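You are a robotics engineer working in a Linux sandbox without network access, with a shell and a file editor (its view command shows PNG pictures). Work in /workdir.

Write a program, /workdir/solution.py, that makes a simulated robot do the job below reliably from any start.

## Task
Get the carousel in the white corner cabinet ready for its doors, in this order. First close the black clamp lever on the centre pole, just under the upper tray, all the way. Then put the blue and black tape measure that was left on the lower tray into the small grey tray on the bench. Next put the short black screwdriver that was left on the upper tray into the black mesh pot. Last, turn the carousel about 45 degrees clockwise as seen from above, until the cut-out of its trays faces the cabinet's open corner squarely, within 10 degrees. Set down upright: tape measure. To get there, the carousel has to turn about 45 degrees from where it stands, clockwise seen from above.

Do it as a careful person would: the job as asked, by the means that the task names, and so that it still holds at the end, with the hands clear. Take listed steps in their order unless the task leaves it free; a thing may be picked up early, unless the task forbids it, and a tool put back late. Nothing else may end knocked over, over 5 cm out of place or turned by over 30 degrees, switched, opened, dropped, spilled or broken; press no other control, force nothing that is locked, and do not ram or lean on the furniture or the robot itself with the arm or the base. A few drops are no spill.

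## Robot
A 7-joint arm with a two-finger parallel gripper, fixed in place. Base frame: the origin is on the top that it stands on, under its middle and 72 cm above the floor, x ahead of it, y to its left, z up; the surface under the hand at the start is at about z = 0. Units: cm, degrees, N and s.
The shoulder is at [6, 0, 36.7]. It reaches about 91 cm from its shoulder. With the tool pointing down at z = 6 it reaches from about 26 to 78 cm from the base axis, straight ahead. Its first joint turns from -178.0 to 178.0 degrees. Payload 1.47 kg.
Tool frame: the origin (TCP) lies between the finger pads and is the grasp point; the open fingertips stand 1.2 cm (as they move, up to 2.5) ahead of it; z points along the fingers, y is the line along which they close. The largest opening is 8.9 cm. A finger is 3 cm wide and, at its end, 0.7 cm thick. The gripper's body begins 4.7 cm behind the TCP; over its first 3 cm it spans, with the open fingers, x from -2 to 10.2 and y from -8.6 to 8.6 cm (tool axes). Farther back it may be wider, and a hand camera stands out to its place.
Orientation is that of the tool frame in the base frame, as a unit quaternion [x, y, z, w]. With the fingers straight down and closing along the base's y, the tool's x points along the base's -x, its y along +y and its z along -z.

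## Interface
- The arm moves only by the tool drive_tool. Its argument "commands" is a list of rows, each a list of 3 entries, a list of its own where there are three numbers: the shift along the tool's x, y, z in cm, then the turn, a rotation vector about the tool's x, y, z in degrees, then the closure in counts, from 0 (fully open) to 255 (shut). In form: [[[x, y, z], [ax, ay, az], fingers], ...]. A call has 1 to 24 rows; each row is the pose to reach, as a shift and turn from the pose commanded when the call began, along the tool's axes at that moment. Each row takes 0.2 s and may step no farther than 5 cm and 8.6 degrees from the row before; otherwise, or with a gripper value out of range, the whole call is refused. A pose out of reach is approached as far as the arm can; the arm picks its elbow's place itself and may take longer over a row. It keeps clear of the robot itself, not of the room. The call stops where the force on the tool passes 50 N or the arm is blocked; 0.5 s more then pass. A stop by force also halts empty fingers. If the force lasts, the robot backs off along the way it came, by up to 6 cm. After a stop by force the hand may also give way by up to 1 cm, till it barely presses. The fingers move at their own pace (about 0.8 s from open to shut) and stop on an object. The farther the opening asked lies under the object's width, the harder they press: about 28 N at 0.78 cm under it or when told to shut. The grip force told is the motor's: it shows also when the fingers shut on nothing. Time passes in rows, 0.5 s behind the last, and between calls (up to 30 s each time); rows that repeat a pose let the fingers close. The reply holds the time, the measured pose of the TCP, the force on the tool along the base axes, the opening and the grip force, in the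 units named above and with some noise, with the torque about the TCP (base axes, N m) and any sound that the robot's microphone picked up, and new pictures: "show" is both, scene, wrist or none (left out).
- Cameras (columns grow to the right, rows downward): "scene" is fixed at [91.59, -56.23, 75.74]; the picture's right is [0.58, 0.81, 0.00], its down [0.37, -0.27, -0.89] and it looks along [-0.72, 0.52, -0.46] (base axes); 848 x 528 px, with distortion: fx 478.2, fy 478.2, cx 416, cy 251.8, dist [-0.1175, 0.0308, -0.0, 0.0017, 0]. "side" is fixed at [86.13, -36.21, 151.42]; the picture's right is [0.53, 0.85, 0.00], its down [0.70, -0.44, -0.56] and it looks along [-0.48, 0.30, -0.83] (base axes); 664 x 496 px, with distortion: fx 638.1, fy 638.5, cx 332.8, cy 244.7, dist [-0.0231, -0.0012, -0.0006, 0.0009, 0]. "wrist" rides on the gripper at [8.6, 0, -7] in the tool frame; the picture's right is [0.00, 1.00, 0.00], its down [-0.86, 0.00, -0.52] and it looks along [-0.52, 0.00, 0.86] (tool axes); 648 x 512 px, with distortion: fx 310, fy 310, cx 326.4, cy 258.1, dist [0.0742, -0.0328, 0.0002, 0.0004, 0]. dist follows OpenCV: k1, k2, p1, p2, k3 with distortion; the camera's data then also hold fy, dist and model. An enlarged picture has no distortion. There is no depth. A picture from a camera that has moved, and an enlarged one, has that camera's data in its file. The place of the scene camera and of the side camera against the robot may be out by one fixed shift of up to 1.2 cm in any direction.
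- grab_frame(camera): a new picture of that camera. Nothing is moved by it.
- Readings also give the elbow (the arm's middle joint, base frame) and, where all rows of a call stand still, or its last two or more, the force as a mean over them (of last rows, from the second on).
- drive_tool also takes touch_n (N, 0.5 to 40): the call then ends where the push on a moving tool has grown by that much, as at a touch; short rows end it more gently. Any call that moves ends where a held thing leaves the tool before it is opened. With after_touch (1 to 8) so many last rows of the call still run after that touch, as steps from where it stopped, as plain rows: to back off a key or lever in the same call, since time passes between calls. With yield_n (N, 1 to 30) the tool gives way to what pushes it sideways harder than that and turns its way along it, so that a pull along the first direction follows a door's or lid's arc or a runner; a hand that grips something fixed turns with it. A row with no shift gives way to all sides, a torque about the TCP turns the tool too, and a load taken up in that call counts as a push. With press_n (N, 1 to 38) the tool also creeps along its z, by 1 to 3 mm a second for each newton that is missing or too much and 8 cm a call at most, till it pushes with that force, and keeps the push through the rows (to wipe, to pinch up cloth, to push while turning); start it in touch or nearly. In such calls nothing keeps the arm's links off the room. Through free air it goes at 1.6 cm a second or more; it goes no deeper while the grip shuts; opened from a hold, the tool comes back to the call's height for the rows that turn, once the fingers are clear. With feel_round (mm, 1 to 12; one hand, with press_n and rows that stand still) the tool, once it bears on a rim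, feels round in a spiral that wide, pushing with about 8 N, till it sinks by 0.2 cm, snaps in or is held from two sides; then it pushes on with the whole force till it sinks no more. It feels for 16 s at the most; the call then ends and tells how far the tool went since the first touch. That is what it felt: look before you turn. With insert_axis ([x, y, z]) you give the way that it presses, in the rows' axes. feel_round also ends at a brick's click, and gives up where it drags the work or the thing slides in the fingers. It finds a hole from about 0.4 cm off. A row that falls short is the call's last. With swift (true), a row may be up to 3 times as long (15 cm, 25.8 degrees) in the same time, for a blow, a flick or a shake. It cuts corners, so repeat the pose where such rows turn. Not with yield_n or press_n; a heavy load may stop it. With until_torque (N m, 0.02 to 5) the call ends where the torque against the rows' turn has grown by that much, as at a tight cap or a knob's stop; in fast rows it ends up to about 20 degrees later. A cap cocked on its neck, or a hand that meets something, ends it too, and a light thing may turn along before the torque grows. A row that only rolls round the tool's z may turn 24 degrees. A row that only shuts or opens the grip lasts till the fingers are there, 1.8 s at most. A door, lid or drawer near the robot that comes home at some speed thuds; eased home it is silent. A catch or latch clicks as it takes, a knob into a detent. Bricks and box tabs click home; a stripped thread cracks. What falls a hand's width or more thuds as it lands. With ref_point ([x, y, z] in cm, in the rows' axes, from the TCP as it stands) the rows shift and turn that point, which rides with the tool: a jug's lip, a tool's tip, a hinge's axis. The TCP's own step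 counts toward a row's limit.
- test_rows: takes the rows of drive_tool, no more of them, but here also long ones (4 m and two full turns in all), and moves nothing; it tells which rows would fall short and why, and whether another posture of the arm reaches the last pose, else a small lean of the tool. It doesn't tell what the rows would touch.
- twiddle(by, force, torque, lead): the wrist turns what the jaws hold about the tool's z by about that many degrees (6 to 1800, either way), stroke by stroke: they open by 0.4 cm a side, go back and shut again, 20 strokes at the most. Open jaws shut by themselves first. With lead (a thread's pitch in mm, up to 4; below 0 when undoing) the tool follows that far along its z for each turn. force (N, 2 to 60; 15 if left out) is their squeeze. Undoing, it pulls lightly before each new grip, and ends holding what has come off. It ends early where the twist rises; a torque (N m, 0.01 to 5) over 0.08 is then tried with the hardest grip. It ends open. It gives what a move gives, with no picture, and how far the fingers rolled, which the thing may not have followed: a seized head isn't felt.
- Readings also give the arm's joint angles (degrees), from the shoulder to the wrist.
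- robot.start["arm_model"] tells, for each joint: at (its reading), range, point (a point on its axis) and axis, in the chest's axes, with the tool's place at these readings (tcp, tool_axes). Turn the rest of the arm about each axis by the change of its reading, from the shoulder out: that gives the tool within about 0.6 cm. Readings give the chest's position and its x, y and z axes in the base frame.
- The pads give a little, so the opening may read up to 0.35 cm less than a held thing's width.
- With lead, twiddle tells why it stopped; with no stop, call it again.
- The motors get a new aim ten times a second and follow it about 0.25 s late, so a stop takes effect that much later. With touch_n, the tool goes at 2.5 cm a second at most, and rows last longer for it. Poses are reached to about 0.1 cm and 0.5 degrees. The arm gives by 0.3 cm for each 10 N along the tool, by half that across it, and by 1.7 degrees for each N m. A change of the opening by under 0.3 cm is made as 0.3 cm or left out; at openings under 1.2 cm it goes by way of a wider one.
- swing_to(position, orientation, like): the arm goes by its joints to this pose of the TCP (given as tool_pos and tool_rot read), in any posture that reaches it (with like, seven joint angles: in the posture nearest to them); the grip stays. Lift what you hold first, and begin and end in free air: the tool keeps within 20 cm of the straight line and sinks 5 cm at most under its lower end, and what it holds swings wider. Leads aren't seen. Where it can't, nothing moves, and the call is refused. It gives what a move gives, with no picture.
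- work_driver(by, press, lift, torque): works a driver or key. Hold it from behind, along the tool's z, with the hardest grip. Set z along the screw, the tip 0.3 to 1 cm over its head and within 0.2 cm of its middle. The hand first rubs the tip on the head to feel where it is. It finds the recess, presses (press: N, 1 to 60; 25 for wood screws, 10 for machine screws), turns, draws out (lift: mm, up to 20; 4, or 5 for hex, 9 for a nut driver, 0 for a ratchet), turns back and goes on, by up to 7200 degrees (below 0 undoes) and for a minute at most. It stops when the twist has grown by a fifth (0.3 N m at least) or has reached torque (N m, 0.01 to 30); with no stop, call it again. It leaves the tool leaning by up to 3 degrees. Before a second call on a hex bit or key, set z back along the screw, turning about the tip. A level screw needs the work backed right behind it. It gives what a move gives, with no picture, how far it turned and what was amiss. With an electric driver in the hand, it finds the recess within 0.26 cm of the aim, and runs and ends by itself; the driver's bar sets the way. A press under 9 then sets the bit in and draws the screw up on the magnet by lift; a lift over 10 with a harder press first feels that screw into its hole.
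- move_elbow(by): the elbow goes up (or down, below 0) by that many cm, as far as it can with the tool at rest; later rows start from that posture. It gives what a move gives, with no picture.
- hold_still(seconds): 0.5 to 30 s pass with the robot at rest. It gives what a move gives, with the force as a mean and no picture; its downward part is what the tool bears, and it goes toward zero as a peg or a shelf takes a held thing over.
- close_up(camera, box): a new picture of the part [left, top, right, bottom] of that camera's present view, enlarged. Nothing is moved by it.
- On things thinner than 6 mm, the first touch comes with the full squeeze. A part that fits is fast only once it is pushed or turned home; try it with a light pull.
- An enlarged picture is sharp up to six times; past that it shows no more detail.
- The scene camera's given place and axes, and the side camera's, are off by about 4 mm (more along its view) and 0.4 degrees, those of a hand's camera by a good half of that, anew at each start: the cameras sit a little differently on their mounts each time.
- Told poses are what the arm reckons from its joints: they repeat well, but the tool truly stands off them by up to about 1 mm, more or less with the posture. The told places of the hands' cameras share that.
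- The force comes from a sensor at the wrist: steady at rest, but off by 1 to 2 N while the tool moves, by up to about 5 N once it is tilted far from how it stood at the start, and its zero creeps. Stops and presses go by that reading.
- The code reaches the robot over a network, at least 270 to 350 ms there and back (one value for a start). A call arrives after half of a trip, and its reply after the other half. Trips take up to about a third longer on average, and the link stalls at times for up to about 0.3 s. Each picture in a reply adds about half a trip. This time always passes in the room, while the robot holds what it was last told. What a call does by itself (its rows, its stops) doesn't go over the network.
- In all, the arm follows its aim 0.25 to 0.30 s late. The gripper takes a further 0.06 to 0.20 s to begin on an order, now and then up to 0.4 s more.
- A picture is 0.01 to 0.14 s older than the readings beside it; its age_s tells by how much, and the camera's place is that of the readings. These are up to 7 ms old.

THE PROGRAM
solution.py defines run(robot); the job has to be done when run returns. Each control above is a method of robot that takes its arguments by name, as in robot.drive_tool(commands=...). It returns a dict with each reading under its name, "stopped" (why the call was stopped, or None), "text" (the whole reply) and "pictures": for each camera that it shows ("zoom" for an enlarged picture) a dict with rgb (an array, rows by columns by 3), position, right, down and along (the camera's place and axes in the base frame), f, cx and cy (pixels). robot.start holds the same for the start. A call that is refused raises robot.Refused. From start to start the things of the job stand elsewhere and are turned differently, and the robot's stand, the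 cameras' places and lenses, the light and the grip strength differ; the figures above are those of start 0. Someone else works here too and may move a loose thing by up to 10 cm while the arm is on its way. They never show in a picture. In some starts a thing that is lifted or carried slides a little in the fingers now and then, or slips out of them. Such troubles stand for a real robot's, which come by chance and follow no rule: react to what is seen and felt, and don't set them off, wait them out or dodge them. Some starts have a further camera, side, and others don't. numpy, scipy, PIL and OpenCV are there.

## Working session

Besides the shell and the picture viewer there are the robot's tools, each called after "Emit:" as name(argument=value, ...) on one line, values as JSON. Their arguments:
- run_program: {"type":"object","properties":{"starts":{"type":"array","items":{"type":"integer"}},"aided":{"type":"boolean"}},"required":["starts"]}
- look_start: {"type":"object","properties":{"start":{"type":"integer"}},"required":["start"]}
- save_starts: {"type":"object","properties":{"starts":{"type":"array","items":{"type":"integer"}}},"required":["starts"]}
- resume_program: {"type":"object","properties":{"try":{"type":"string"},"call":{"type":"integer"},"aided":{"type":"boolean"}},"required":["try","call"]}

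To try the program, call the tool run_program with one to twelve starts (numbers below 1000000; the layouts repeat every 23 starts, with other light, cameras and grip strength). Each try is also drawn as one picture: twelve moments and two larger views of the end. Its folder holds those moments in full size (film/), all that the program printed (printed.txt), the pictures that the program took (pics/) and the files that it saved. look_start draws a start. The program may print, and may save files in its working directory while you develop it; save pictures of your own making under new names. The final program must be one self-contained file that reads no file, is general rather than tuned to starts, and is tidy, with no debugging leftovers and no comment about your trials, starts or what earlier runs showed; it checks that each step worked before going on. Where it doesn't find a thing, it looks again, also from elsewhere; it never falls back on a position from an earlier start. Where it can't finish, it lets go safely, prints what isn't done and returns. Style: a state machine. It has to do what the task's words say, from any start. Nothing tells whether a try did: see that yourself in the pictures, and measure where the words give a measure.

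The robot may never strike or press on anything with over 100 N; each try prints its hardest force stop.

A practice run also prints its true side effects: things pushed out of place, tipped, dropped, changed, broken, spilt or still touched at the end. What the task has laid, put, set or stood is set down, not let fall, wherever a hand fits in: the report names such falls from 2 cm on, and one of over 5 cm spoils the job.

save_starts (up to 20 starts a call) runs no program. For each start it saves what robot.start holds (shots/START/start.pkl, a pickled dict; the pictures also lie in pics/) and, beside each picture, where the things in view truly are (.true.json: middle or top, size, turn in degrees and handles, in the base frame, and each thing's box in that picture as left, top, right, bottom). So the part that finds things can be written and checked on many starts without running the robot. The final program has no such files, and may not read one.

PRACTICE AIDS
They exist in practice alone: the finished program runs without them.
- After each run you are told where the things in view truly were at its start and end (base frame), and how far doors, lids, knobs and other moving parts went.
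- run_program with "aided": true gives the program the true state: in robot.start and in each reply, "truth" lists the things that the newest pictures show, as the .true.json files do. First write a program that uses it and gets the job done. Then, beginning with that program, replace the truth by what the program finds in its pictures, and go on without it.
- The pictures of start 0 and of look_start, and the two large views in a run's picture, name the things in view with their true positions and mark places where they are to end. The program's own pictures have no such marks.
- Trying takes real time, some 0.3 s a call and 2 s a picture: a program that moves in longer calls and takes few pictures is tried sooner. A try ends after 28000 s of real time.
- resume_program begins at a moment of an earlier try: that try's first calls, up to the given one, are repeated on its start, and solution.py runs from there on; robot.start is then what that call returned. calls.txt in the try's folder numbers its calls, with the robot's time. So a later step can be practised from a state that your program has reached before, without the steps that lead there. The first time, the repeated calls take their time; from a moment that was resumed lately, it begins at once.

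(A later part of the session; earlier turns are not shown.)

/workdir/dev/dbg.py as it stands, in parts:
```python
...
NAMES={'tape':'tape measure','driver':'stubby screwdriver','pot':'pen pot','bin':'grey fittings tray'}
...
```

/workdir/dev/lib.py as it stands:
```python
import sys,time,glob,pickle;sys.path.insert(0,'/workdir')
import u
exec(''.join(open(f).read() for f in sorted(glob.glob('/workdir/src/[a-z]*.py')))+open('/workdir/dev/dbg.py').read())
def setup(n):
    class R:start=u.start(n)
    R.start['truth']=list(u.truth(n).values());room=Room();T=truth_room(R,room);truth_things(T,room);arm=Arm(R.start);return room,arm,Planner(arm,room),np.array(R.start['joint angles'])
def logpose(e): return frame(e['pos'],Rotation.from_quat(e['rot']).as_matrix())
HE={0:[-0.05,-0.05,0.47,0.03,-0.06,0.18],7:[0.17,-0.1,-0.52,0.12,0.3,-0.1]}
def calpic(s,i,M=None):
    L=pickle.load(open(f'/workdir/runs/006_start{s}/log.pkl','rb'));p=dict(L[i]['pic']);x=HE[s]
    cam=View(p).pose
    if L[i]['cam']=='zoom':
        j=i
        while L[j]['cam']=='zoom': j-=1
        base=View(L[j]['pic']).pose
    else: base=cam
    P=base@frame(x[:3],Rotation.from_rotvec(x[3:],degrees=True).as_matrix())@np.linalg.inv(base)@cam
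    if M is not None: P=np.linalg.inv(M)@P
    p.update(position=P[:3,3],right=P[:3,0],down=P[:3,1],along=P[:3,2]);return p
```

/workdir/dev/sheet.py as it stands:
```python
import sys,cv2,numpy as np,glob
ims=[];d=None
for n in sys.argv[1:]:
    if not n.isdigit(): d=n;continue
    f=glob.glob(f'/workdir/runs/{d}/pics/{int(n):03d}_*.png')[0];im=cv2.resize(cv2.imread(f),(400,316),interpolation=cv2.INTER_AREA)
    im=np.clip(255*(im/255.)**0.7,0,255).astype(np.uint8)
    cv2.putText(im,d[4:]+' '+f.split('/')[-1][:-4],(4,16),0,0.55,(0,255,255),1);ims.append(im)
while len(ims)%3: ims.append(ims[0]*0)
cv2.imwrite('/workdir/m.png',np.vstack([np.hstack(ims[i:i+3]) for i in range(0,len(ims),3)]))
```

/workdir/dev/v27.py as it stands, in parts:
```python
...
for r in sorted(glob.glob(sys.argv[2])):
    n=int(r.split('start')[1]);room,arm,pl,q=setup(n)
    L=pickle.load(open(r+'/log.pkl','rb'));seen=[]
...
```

```bash
cd /workdir && cat src/f_work.py; grep -v '^ *$' runs/026_start18/full.txt | cut -c1-200 | head -70
```

```text
# ---------------------------------------------------------------- grasps and places
# A grasp is the tool's pose in the frame of the thing that it holds.
# It may begin twisted, come in flat from its standoff, and open by its gap beyond the width.

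Grasp = namedtuple("Grasp", "tool width merit twist flat standoff gap", defaults=(0, False, 8, 3.0))
RECEPTACLE = {"tape": "bin", "driver": "pot"}
RELEASE_GAP = {"tape": 1.4, "driver": 0.6}
HOVER = {"tape": 9.0, "driver": 11.5}
LEAST_ROOM = {"tape": 0.2, "driver": 0.45}


def tape_grasps(up):
    """Grasps across the tape measure's width, which also turn it into line, or across its length or height."""
    low, high, towards_top = -0.2 * up, 0.7 * up, 0.8 * (Z - up[2] * up)
    kinds = ((Y, 3.2, 2.0, (0.6 * up, 1.7 * up), span(33, 11)), (X, 7.0, 0.0, (low, high, high + towards_top), span(12, 12)),
             (Z, 6.7, 0.0, (low, high), span(12, 12)))
    for closing, width, merit, spots, twists in (kind for kind in kinds if abs(kind[0] @ up) < 0.5):
        for angle, pads, sign, twist, flat in itertools.product(span(75, 7.5), spots, (1, -1), twists, (False, True)):
            along = rot(closing, angle) @ -up
            worth = merit - 0.3 * pads @ up - 0.03 * width * abs(twist) - 0.1 * flat + 2 * min(-along[2], 0.65)
            yield Grasp(tool_frame(pads - PADS * along, along, sign * closing), width, worth, twist, flat)


def driver_grasp(lean, side, x=-4.05, merit=0.0):
    """A grasp on the lying screwdriver's handle with the fingers' corners just off the ground.

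    With a positive lean the hand is behind the handle and points towards the tip.
    """
    along = rot(Y, -lean) @ -Z
    sin, cos = np.abs(along[[0, 2]])
    tool = tool_frame([x, 0, 2.5 * cos + 1.5 * sin + 0.45], along, side * Y)
    return Grasp(np.linalg.inv(DRIVER_REST) @ tool, HANDLE_WIDTH, merit)


def butt_grasps():
    """Grasps at the handle's end, so that the screwdriver can go deep into the pot with its tip first."""
    for lean, side in itertools.product(range(0, 50, 8), (1, -1)):
        yield driver_grasp(lean, side, merit=-abs(lean - 28) / 25)


def shifting_grasps():
    """Grasps that only serve to lay the screwdriver better: on the handle, on the shank, or on the handle's two ends."""
    for lean, side in itertools.product(range(-45, 46, 15), (1, -1)):
        merit = -abs(lean) / 40
        handle = driver_grasp(lean, side, -2.8 - 0.8 * np.sin(np.radians(lean)), merit)
        yield from (handle, handle._replace(gap=1.3, merit=merit - 1))
        if abs(lean) <= 15:
            shank = driver_grasp(lean, side, 2.6 - 2.5 * np.sin(np.radians(lean)), merit - 2)
            yield from (shank._replace(width=0.6, gap=gap) for gap in (2.4, 1.3))
        along = rot(X, lean) @ rot(Y, -6.6) @ -Z
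        ends = tool_frame(0.45 * X - 2.7 * along, along, side * X) @ frame(-2.5 * side * Y)
        yield from (Grasp(ends, 4.95, merit - 3, gap=gap) for gap in (2.0, 1.0))


def distrusted(grasp, failed):
    """The grasp, with less merit for what it has in common with those that failed."""
    common = sum((grasp.width == f.width and grasp.twist == f.twist) + alike(grasp.tool, f.tool) for f in failed)
    return grasp._replace(merit=grasp.merit - 1.5 * common)


def tape_staging(axes, height):
    """The tape measure in a stance; if it lies, its top is towards the hand."""
    axes = rot(Z, 180 - bearing(axes[:, 2])) @ axes
    return frame(height * Z, axes), tool_frame([-0.6, 0, height + 1.4], rot(Y, -48) @ -Z, -Y), float(axes[2, 2] > 0.9)


# How a thing is laid so that a hand that comes along x can take it straight to its receptacle: its pose, the tool's, a merit.
STAGINGS = {"driver": [(DRIVER_REST, DRIVER_REST @ driver_grasp(32, -1).tool, 0.0)],
            "tape": [tape_staging(*stance) for stance in TAPE_STANCES]}


def pick_course(pose, grasp):
    """Tool poses from where the hand takes its last look, through the grasp, to where the thing is lifted."""
    tool = pose @ grasp.tool
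    pads = tool[:3, 3] + PADS * tool[:3, 2]
    tool = frame(pads) @ flat_frame(0, 0, grasp.twist) @ shifted(tool, -pads)
    back = -tool[:3, 2] * [1, 1, 0.3 if grasp.flat else 1]
    lift = max(3.2, CLUTTER_TOP + 6.5 - tool[2, 3])
    return ([shifted(tool, share * grasp.standoff * back) for share in (1, 0.6, 0.3, 0)]
            + [shifted(tool, share * lift * Z) for share in (0.5, 1)])


def place_course(goal, height):
    height = max(height, 3.2, CLUTTER_TOP + 6.5 - goal[2, 3])
    return [shifted(goal, share * height * Z) for share in (1, 0.75, 0.5, 0.25, 0)]


def tape_places(bin_pose):
    """Upright poses of the tape measure in the grey tray, each with its merit."""
    for yaw, x, y in itertools.product(range(0, 360, 15), (-1.5, 0, 1.5), (-2.5, 0, 2.5)):
        yield bin_pose @ flat_frame(x, y, yaw, BIN_FLOOR + TAPE_HALF_HEIGHT), -0.1 * np.hypot(x, y)


def driver_places(pot_pose):
    """Poses of the screwdriver in the pot, its tip just over the floor, each with its merit."""
    for yaw, lean, out, up in itertools.product(range(0, 360, 30), range(-20, 21, 10), span(1.2, 0.4), (1.0, 1.5, 2.0, 2.6)):
        axes = rot(Y, 90 + lean)
        butt = [out, 0, POT_FLOOR + up + (DRIVER_TIP + 3.3) * np.cos(np.radians(lean))]
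        yield pot_pose @ flat_frame(0, 0, yaw) @ frame(butt + 3.3 * axes[:, 0], axes), -1.5 * up


def carried(name, grasp):
    """The balls that cover a held thing, in the tool frame."""
    balls = LOAD_BALLS[name]
    return np.column_stack([to_local(grasp, balls[:, :3]), balls[:, 3]])


def lever_course(carousel, side, pitch):
    """Tool poses that sweep the lever shut with the edge of the closed fingers."""
    outward = carousel[:3, :3] @ heading(LEVER_BEARING)
    along = -rot(Z, side) @ outward * np.cos(np.radians(pitch)) - Z * np.sin(np.radians(pitch))
    closing = np.cross(along, rot(Z, side - 90) @ outward)
    contact = [lever_points([12.9, 27.85], opening) for opening in (92, 80, 68, 56, 44, 32, 20, 12, 5)]
    return [tool_frame(p + 1.5 * outward + 0.8 * Z, along, closing) for p in to_base(carousel, contact)]


def turning_course(cabinet, first, last, radius, flip, lean):
    """Tool poses that come down astride the upper tray's rail and take it round."""
    along = rot(Y, lean) @ -Z
    astride = flat_frame(0, 0, -45) @ tool_frame([radius, RAIL_EDGE, UPPER_TRAY + RAIL_HEIGHT + 0.6], along, flip * Y)
    poses = [cabinet @ flat_frame(0, 0, turn) @ astride for turn in np.linspace(first, last, 10)]
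    return [shifted(poses[0], 6 * Z), shifted(poses[0], 3 * Z), *poses, shifted(poses[-1], 3 * Z),
            shifted(poses[-1], 6 * Z)]


class Strategist:
    """Chooses grasps and places that the arm can reach with room to spare."""

    def __init__(self, planner):
        self.planner, self.room = planner, planner.room

    @staticmethod
    def gape(grasp):
        return min(grasp.width + grasp.gap + abs(grasp.twist) / 12, FULL_OPENING)

    def picks(self, name, grasps, near, tight):
        """Ways to pick the thing up, best first: the grasp, the first and the last posture."""
        pose = self.room.things[name]
        if tight:
            grasps = [g._replace(standoff=standoff, merit=g.merit + standoff / 3) for g in grasps for standoff in (8, 4.5)]
        courses = np.array([pick_course(pose, g) for g in grasps])
        gapes, room = np.array([self.gape(g) for g in grasps]), np.zeros(len(grasps))
        for gape, width in {(self.gape(g), g.width) for g in grasps}:
            some = (gapes == gape) & np.array([g.width == width for g in grasps])
            room[some] = np.minimum(self.planner.hand_clearance(courses[some, :4], gape).min(1),
                                    self.planner.hand_clearance(courses[some, 3:], width, None, [name]).min(1))
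        good = np.nonzero(room > 0.15)[0]
        camera_low = np.minimum(courses[:, 0, 2, 0], 0) * (name == "tape")
        merits = [grasps[i].merit + 2 * min(room[i], 0.8) + camera_low[i] for i in good]
        ways = self.planner.ranked(courses[good], merits, near, FULL_OPENING, least=-0.8 * tight)
        return [(grasps[good[i]], first, last) for i, first, last in ways]

    def fitting(self, name, grasps):
        """The grasps that leave the hand room in the receptacle."""
        goals, room = np.array([goal for goal, _ in self.goals(name)[::5]]), {}
        for g in grasps:
            if g.tool.tobytes() not in room:
                room[g.tool.tobytes()] = self.planner.hand_clearance(goals @ g.tool, g.width + RELEASE_GAP[name], None, [name]).max()
        return [g for g in grasps if room[g.tool.tobytes()] > LEAST_ROOM[name]]

    def places(self, name, goals, grasp, near, staged):
        """Ways to set the held thing down at one of the goals, best first: tool pose and first posture."""
        load, width = carried(name, grasp.tool), grasp.width
        tools = np.array([goal @ grasp.tool for goal, _ in goals])
        ways_in = [self.planner.hand_clearance(frame(up * Z) @ tools, width, load, [name]) for up in (1.0, 4.0)]
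        room = np.minimum.reduce([self.planner.hand_clearance(tools, width + RELEASE_GAP[name], None, [name]), *ways_in])
        good = np.nonzero(room > (0.1 if staged else LEAST_ROOM[name]))[0]
        merits = [goals[i][1] + 6 * min(room[i], 1.0 if name == "tape" else 0.7) for i in good]
        courses = [place_course(tools[i], 0 if staged else HOVER[name]) for i in good]
        return [(tools[good[i]], first) for i, first, _ in self.planner.ranked(courses, merits, near, width, load)]

    def stages(self, name, point, near):
        """Places round a point, or by the receptacle, from which the thing can be picked up in the usual way."""
        room, stages, tools = self.room, [], []
        for middle in (point, room.things[RECEPTACLE[name]][:3, 3]):
            level = room.level_under(middle)
            turns = span(40, 10) if level in (LOWER_TRAY, UPPER_TRAY) else span(180, 30)[1:]
            for spot in grid(span(16, 4), span(16, 4), [0]) + [*middle[:2], level]:
                around = spot + arc(7, 0, 330, 12)
                if room.has_surface(level, around).all() and all(room.level_under(p) == level for p in around):
                    for turn, (rest, usual, merit) in itertools.product(turns, STAGINGS[name]):
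                        ground = frame(spot, rot(Z, 190 + turn) @ room.cabinet[:3, :3])
                        far = np.linalg.norm((spot - point)[:2])
                        stages.append((ground @ rest, merit - 0.05 * far - 0.02 * min(abs(turn), 40)))
                        tools.append(ground @ usual)
        if not stages:
            return []
        good = np.nonzero(self.planner.hand_clearance(tools, FULL_OPENING, None, [name]) > 0.3)[0]
        return [stages[i] for i in good[self.planner.within_reach(np.array(tools)[good], near, FULL_OPENING)]]

    def transfer(self, name, near, failed):
        """A grasp, a posture to begin it from, and the stages to choose from if the thing first has to be laid better."""
        pose = self.room.things[name]
        rough = list(tape_grasps(pose[2, :3]) if name == "tape" else shifting_grasps())
        direct = self.fitting(name, rough) if name == "tape" else list(butt_grasps())
        goals = {False: self.goals(name)}
        for tight, staged in itertools.product((False, True), repeat=2):
            if staged not in goals:
                goals[staged] = self.stages(name, pose[:3, 3], near)
            grasps = [distrusted(g, failed) for g in (rough if staged else direct)]
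            for grasp, first, last in self.picks(name, grasps, near, tight) if grasps and goals[staged] else []:
                ways = self.places(name, goals[staged], grasp, last, staged)
                if ways and self.connected(name, grasp, last, [q for _, q in ways]):
                    return grasp, first, goals[staged] if staged else None
        raise Setback(f"no way was found to move the {name}")

    def goals(self, name):
        return list((tape_places if name == "tape" else driver_places)(self.room.things[RECEPTACLE[name]]))

    def connected(self, name, grasp, start, goals):
        pose = self.room.things.pop(name)
        search = PathSearch(self.planner, start, goals, grasp.width, carried(name, grasp.tool))
        found = search.connect(40) is not None
        self.room.things[name] = pose
        return found

grep: runs/026_start18/full.txt: No such file or directory
```

```bash
cd /workdir/dev && export OMP_NUM_THREADS=1 && sed -i "s/room,arm,pl,q=setup(n)/room,arm,pl,q=setup(n%23)/" v27.py; (timeout 550 python v27.py tape '../runs/021_*' > /tmp/a.txt 2>&1 &) ; timeout 550 python v27.py tape '../runs/023_*' > /tmp/b.txt 2>&1; sleep 5; cat /tmp/b.txt; cat /tmp/a.txt
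```

```text
z 30 scores []
  err []
  notfirst []
z 10 scores [0.52 0.55 0.6  0.63 0.66 0.66 0.69 0.69 0.69 0.71 0.72 0.78 0.79 0.8  0.8  0.8  0.8  0.8  0.81 0.82 0.82 0.82 0.82 0.83 0.83 0.83 0.83 0.83 0.83 0.84 0.84 0.84 0.85 0.85 0.86 0.87 0.88 0.88 0.88
 0.89 0.91]
  err [0.07 0.09 0.11 0.13 0.13 0.14 0.17 0.17 0.19 0.19 0.2  0.25 0.25 0.26 0.26 0.27 0.28 0.29 0.3  0.33 0.33 0.36 0.36 0.37 0.37 0.37 0.38 0.39 0.4  0.41 0.46 0.47 0.5  0.52 0.53 0.64 0.71 0.72 0.81
 0.83 1.18]
  notfirst [('023_start63', 23), ('023_start63', 25), ('023_start63', 27), ('023_start63', 29), ('023_start63', 31), ('023_start63', 33), ('023_start63', 35), ('023_start63', 37)]
z 0 scores [0.   0.   0.   0.   0.   0.   0.   0.   0.54 0.55 0.58 0.64 0.66 0.67 0.69 0.7  0.71 0.71 0.72 0.72 0.73 0.73 0.73 0.75 0.8  0.8  0.81 0.81 0.81 0.81 0.82 0.82 0.82 0.82 0.83 0.83 0.83 0.83 0.83
 0.85 0.86 0.86 0.86 0.87 0.87]
  err [0.08 0.1  0.12 0.14 0.21 0.22 0.23 0.24 0.24 0.25 0.25 0.27 0.3  0.3  0.31 0.31 0.32 0.34 0.35 0.36 0.37 0.4  0.4  0.41 0.41 0.44 0.45 0.49 0.49 0.5  0.52 0.52 0.54 0.58 0.59 0.78 1.03 9.   9.
 9.   9.   9.   9.   9.   9.  ]
  notfirst [('023_start56', 19), ('023_start56', 25), ('023_start56', 52), ('023_start56', 55), ('023_start56', 58), ('023_start56', 97), ('023_start56', 169), ('023_start56', 247), ('023_start57', 19), ('023_start57', 22), ('023_start57', 24), ('023_start57', 25), ('023_start57', 28), ('023_start57', 30), ('023_start57', 32), ('023_start57', 35), ('023_start57', 37), ('023_start57', 44), ('023_start60', 23), ('023_start60', 25), ('023_start60', 27), ('023_start60', 30), ('023_start60', 32), ('023_start60', 33), ('023_start60', 36), ('023_start61', 23), ('023_start61', 26), ('023_start61', 28), ('023_start61', 31), ('023_start61', 38), ('023_start61', 41),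 ('023_start63', 41)]
false [(((0.48), 82, [114.0, 22.0, 4.0]), '023_start56', 37), (((0.47), 19, [43.0, -20.0, 3.0]), '023_start57', 46), (((0.44), 17, [39.0, -52.0, 2.0]), '023_start63', 39), (((0.44), 11, [46.0, -1.0, 2.0]), '023_start60', 26), (((0.43), 68, [44.0, 96.0, 11.0]), '023_start57', 3), (((0.42), 18, [44.0, -55.0, 4.0]), '023_start63', 38), (((0.41), 68, [43.0, 96.0, 11.0]), '023_start57', 5), (((0.41), 45, [44.0, -21.0, 9.0]), '023_start60', 39)]
z 30 scores []
  err []
  notfirst []
z 10 scores [0.58 0.6  0.6  0.63 0.64 0.65 0.66 0.66 0.67 0.69 0.71 0.72 0.72 0.72 0.73 0.73 0.74 0.75 0.76 0.77 0.78 0.78 0.79 0.79 0.8  0.8  0.8  0.81 0.82 0.82 0.82 0.82 0.84 0.86 0.89]
  err [0.1  0.11 0.12 0.13 0.18 0.18 0.24 0.26 0.28 0.29 0.3  0.3  0.3  0.31 0.31 0.34 0.34 0.37 0.37 0.42 0.43 0.43 0.46 0.46 0.46 0.46 0.48 0.52 0.58 0.67 0.7  0.7  0.78 0.97 1.01]
  notfirst [('021_start39', 24), ('021_start39', 26)]
z 0 scores [0.53 0.56 0.56 0.58 0.59 0.61 0.62 0.64 0.65 0.67 0.67 0.68 0.74 0.75 0.78 0.82]
  err [0.31 0.35 0.37 0.38 0.4  0.51 0.53 0.54 0.54 0.59 0.6  0.62 0.63 0.77 0.81 1.01]
  notfirst [('021_start44', 22)]
false [(((0.45), 95, [99.0, 26.0, 9.0]), '021_start45', 0), (((0.44), 61, [35.0, 98.0, 13.0]), '021_start42', 3), (((0.43), 67, [45.0, 95.0, 13.0]), '021_start34', 5), (((0.43), 67, [45.0, 94.0, 13.0]), '021_start34', 3), (((0.35), 36, [-8.0, 18.0, 12.0]), '021_start44', 5), (((0.32), 95, [-32.0, 37.0, 4.0]), '021_start44', 39), (((0.31), 84, [97.0, 33.0, 2.0]), '021_start43', 0), (((0.31), 53, [-26.0, 16.0, 3.0]), '021_start40', 5)]
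```

```bash
cd /workdir && ls runs/026_start18; cat runs/026_start18/printed.txt | cut -c1-200 | head -40; grep -n "drive_tool" runs/026_start18/calls.txt | cut -c1-220 | head -20; cat dev/dbg.py | head -90
```

```text
calls.txt
film
film.png
log.pkl
moves.pkl
pics
printed.txt
solution.py
the hand met something on its way in
48:48 72.0 s drive_tool
51:51 78.2 s drive_tool
52:52 80.1 s drive_tool
55:55 84.8 s drive_tool
58:58 90.7 s drive_tool
61:61 97.8 s drive_tool
62:62 100.1 s drive_tool
63:63 102.1 s drive_tool
91:91 138.2 s drive_tool
94:94 141.2 s drive_tool
95:95 142.4 s drive_tool
96:96 147.7 s drive_tool
97:97 150.9 s drive_tool
98:98 152.8 s drive_tool
100:100 156.6 s drive_tool
102:102 161.4 s drive_tool
104:104 166.7 s drive_tool

import pickle,time
def truth_room(robot,room):
    T={t['name']:t for t in robot.start['truth']}
    C=T['carousel'];P=np.array(C['pivot'][:2]);h=np.array(C['handles'])[:,:2].mean(0)-P
    room.cabinet=flat_frame(P[0],P[1],round((bearing(h)-C['now'])/45)*45);room.turn=C['now']
    return T
class Tap:
    """logs every call"""
    def __init__(s,robot,verbose=True): s.r=robot;s.start=robot.start;s.Refused=robot.Refused;s.log=[];s.moves=[];s.verbose=verbose;s.tag='';s.n=0;s.hard=None;s.last=robot.start
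    def __getattr__(s,n):
        f=getattr(s.r,n)
        def g(**k):
            s.n+=1
            try: r=f(**k)
            except s.Refused as e: print('  #%d REFUSED'%s.n,n,e); raise
            if s.verbose:
                if n=='swing_to': s.say('  #%d swing'%s.n,r['t'],np.round(k['like']).astype(int).tolist(),'dev %.1f'%np.abs(np.array(r['joint angles'])-k['like']).max(),r['tool_pos'],r['grip_width'],r['contact_force'],r['stopped'] or '',[l for l in r['text'].split('\n') if 'hear' in l] or '')
                elif n in('drive_tool','hold_still'): s.say('  #%d'%s.n,n[:5],r['t'],len(k.get('commands',[])),r['tool_pos'],'F',r['contact_force'],'w',r['grip_width'],r['grasp_force'],(r['stopped'] or '')[:60],[l for l in r['text'].split('\n') if 'sound' in l or 'hear' in l] or '')
            h=r.get('hardest press of base, trunk or arm so far')
            if h and h!=s.hard: s.hard=h;print('  !!! HARD PRESS',h)
            if 'tool_pos' in r: s.moves.append((s.n,n,k,{a:b for a,b in r.items() if a not in('pictures','truth')}))
            for c,p in r.get('pictures',{}).items():
                s.log.append(dict(tag=s.tag,cam=c,n=s.n,pic=p,truth=r.get('truth'),q=s.last['joint angles'],pos=s.last['tool_pos'],rot=s.last['tool_rot'],w=s.last['grip_width']) if hasattr(s,'last') else dict(tag=s.tag,cam=c,n=s.n,pic=p,truth=r.get('truth')))
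            if 'tool_pos' in r: s.last=r
            return r
        return g
    def say(s,*a): print(*a)
    def save(s): pickle.dump(s.log,open('log.pkl','wb'));pickle.dump(s.moves,open('moves.pkl','wb'))
NAMES={'tape':'tape measure','driver':'stubby screwdriver','pot':'pen pot','bin':'grey fittings tray'}
def truth_pose(t,n):
    if n=='bin': return flat_frame(*t['top'][:2],t['yaw'])
    if n=='pot': return flat_frame(*t['centre'][:2],0)
    if n=='driver': return flat_frame(*t['centre'][:2],t['yaw'],t['centre'][2]-1.7)@DRIVER_REST
    return flat_frame(*t['centre'][:2],t['yaw'],t['centre'][2])
def truth_things(T,room):
    for n,k in NAMES.items():
        if k in T: room.things[n]=truth_pose(T[k],n)
```

```bash
cd /workdir/dev && export OMP_NUM_THREADS=1 && cat > x13.py <<'EOF'
from lib import *
np.set_printoptions(precision=2,suppress=True,linewidth=220)
r='../runs/026_start18/';M=pickle.load(open(r+'moves.pkl','rb'));L=pickle.load(open(r+'log.pkl','rb'))
ev=[]
for m in M:
    if 44<=m[0]<=64: ev.append((m[0],m[1],len(m[2].get('commands',[])),m[3]['t'],m[3]['tool_pos'],m[3]['grip_width'],m[3]['contact_force'],m[3]['torque'],m[3]['stopped'],m[3]['joint angles']))
for e in L:
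    if 40<=e['n']<=64:
        T={t['name']:t for t in e['truth'] or []};d=T.get(NAMES['driver'])
        ev.append((e['n'],e['cam'],d and (d['centre'],d['yaw']),T.get('carousel',{}).get('now')))
for e in sorted(ev,key=lambda e:e[0]): print(*e)
EOF
python x13.py; python sheet.py 026_start18 $(ls ../runs/026_start18/pics | grep png | cut -d_ -f1 | awk '$1>=43 && $1<=60' | sed 's/^0*//' | tr '\n' ' ')
```

```text
40 wrist ([35.0, 23.8, 42.6], 125.0) 45.0
41 zoom ([35.0, 23.8, 42.6], 125.0) 45.0
44 swing_to 0 63.4 [40.03, -14.48, 51.84] 8.88 [-0.4, 0.1, 0.5] [-0.03, -0.03, -0.04] None [-5.4, -28.4, -32.6, 118.4, 28.1, 83.6, -123.3]
45 swing_to 0 65.5 [39.58, 3.52, 62.23] 8.88 [-0.2, -0.4, 0.4] [0.0, -0.05, -0.03] None [3.5, -33.2, -20.2, 112.8, 40.0, 90.9, -116.9]
46 wrist ([35.0, 23.8, 42.6], 125.0) 45.0
47 zoom ([35.0, 23.8, 42.6], 125.0) 45.0
48 drive_tool 1 72.0 [39.57, 3.65, 62.29] 6.47 [0.0, 0.2, 0.3] [-0.05, -0.04, -0.04] None [3.5, -33.3, -20.0, 112.8, 40.0, 90.8, -116.7]
49 swing_to 0 73.6 [40.23, 16.37, 50.36] 6.47 [0.0, -0.2, 0.1] [0.01, -0.04, -0.03] None [11.7, -7.2, -8.1, 101.5, 33.7, 105.9, -117.6]
50 wrist ([35.0, 23.8, 42.6], 125.0) 45.0
51 drive_tool 9 78.2 [38.16, 19.36, 46.18] 6.47 [-0.1, -0.6, 1.7] [-0.05, -0.08, -0.02] stopped in row 8: the force on the tool changed by as much as was asked; the commanded pose now lies on the row's line, as far along as the tool got [13.6, -11.9, -4.9, 113.2, 34.6, 96.6, -117.6]
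52 drive_tool 5 80.1 [40.29, 16.29, 50.22] 6.47 [0.2, 0.1, 0.4] [-0.08, -0.05, 0.0] None [11.7, -7.0, -8.3, 101.6, 34.1, 106.0, -117.5]
53 swing_to 0 81.9 [42.29, 10.93, 57.06] 6.47 [-0.2, 0.1, 0.7] [-0.08, -0.08, -0.04] None [8.2, -14.4, -13.7, 99.6, 36.3, 102.6, -130.6]
54 swing_to 0 83.3 [42.14, 4.44, 64.23] 6.47 [-0.1, -0.4, 0.2] [0.02, -0.06, -0.04] None [5.7, -21.6, -20.2, 97.6, 38.6, 99.4, -142.9]
55 drive_tool 1 84.8 [42.12, 4.56, 64.14] 8.88 [0.1, 0.2, 0.3] [-0.07, -0.03, -0.02] None [5.7, -21.9, -20.0, 98.0, 38.6, 99.1, -142.9]
56 wrist ([40.5, 25.7, 42.6], 117.0) 42.0
57 zoom ([40.5, 25.7, 42.6], 117.0) 42.0
58 drive_tool 1 90.7 [42.12, 4.56, 64.13] 6.47 [0.3, -0.1, 0.5] [-0.05, -0.01, -0.01] None [5.7, -21.9, -20.0, 98.0, 38.6, 99.1, -142.9]
59 swing_to 0 92.6 [44.78, 17.61, 50.33] 6.47 [0.1, -0.1, 0.3] [-0.03, -0.06, -0.02] None [11.8, -2.2, -8.3, 96.9, 36.4, 101.4, -111.5]
60 wrist ([40.5, 25.7, 42.6], 117.0) 42.0
61 drive_tool 9 97.8 [42.34, 22.16, 44.28] 6.47 [0.1, 0.0, 0.4] [-0.06, -0.06, 0.0] None [15.0, -6.5, -4.0, 111.5, 37.6, 88.6, -112.0]
62 drive_tool 1 100.1 [42.33, 22.14, 44.29] 3.55 [0.3, -0.2, 0.6] [-0.04, -0.04, -0.01] None [15.0, -6.5, -4.1, 111.5, 37.6, 88.7, -112.0]
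63 drive_tool 5 102.1 [42.37, 22.2, 47.37] 3.55 [0.3, 0.2, -0.5] [-0.08, -0.05, 0.01] None [14.8, -6.1, -4.4, 106.3, 37.6, 93.1, -109.7]
64 swing_to 0 105.4 [44.41, 19.68, 48.56] 3.55 [0.1, 0.1, -0.5] [-0.07, -0.04, 0.0] None [13.0, -8.0, -5.5, 106.3, 36.1, 90.3, -105.3]
```

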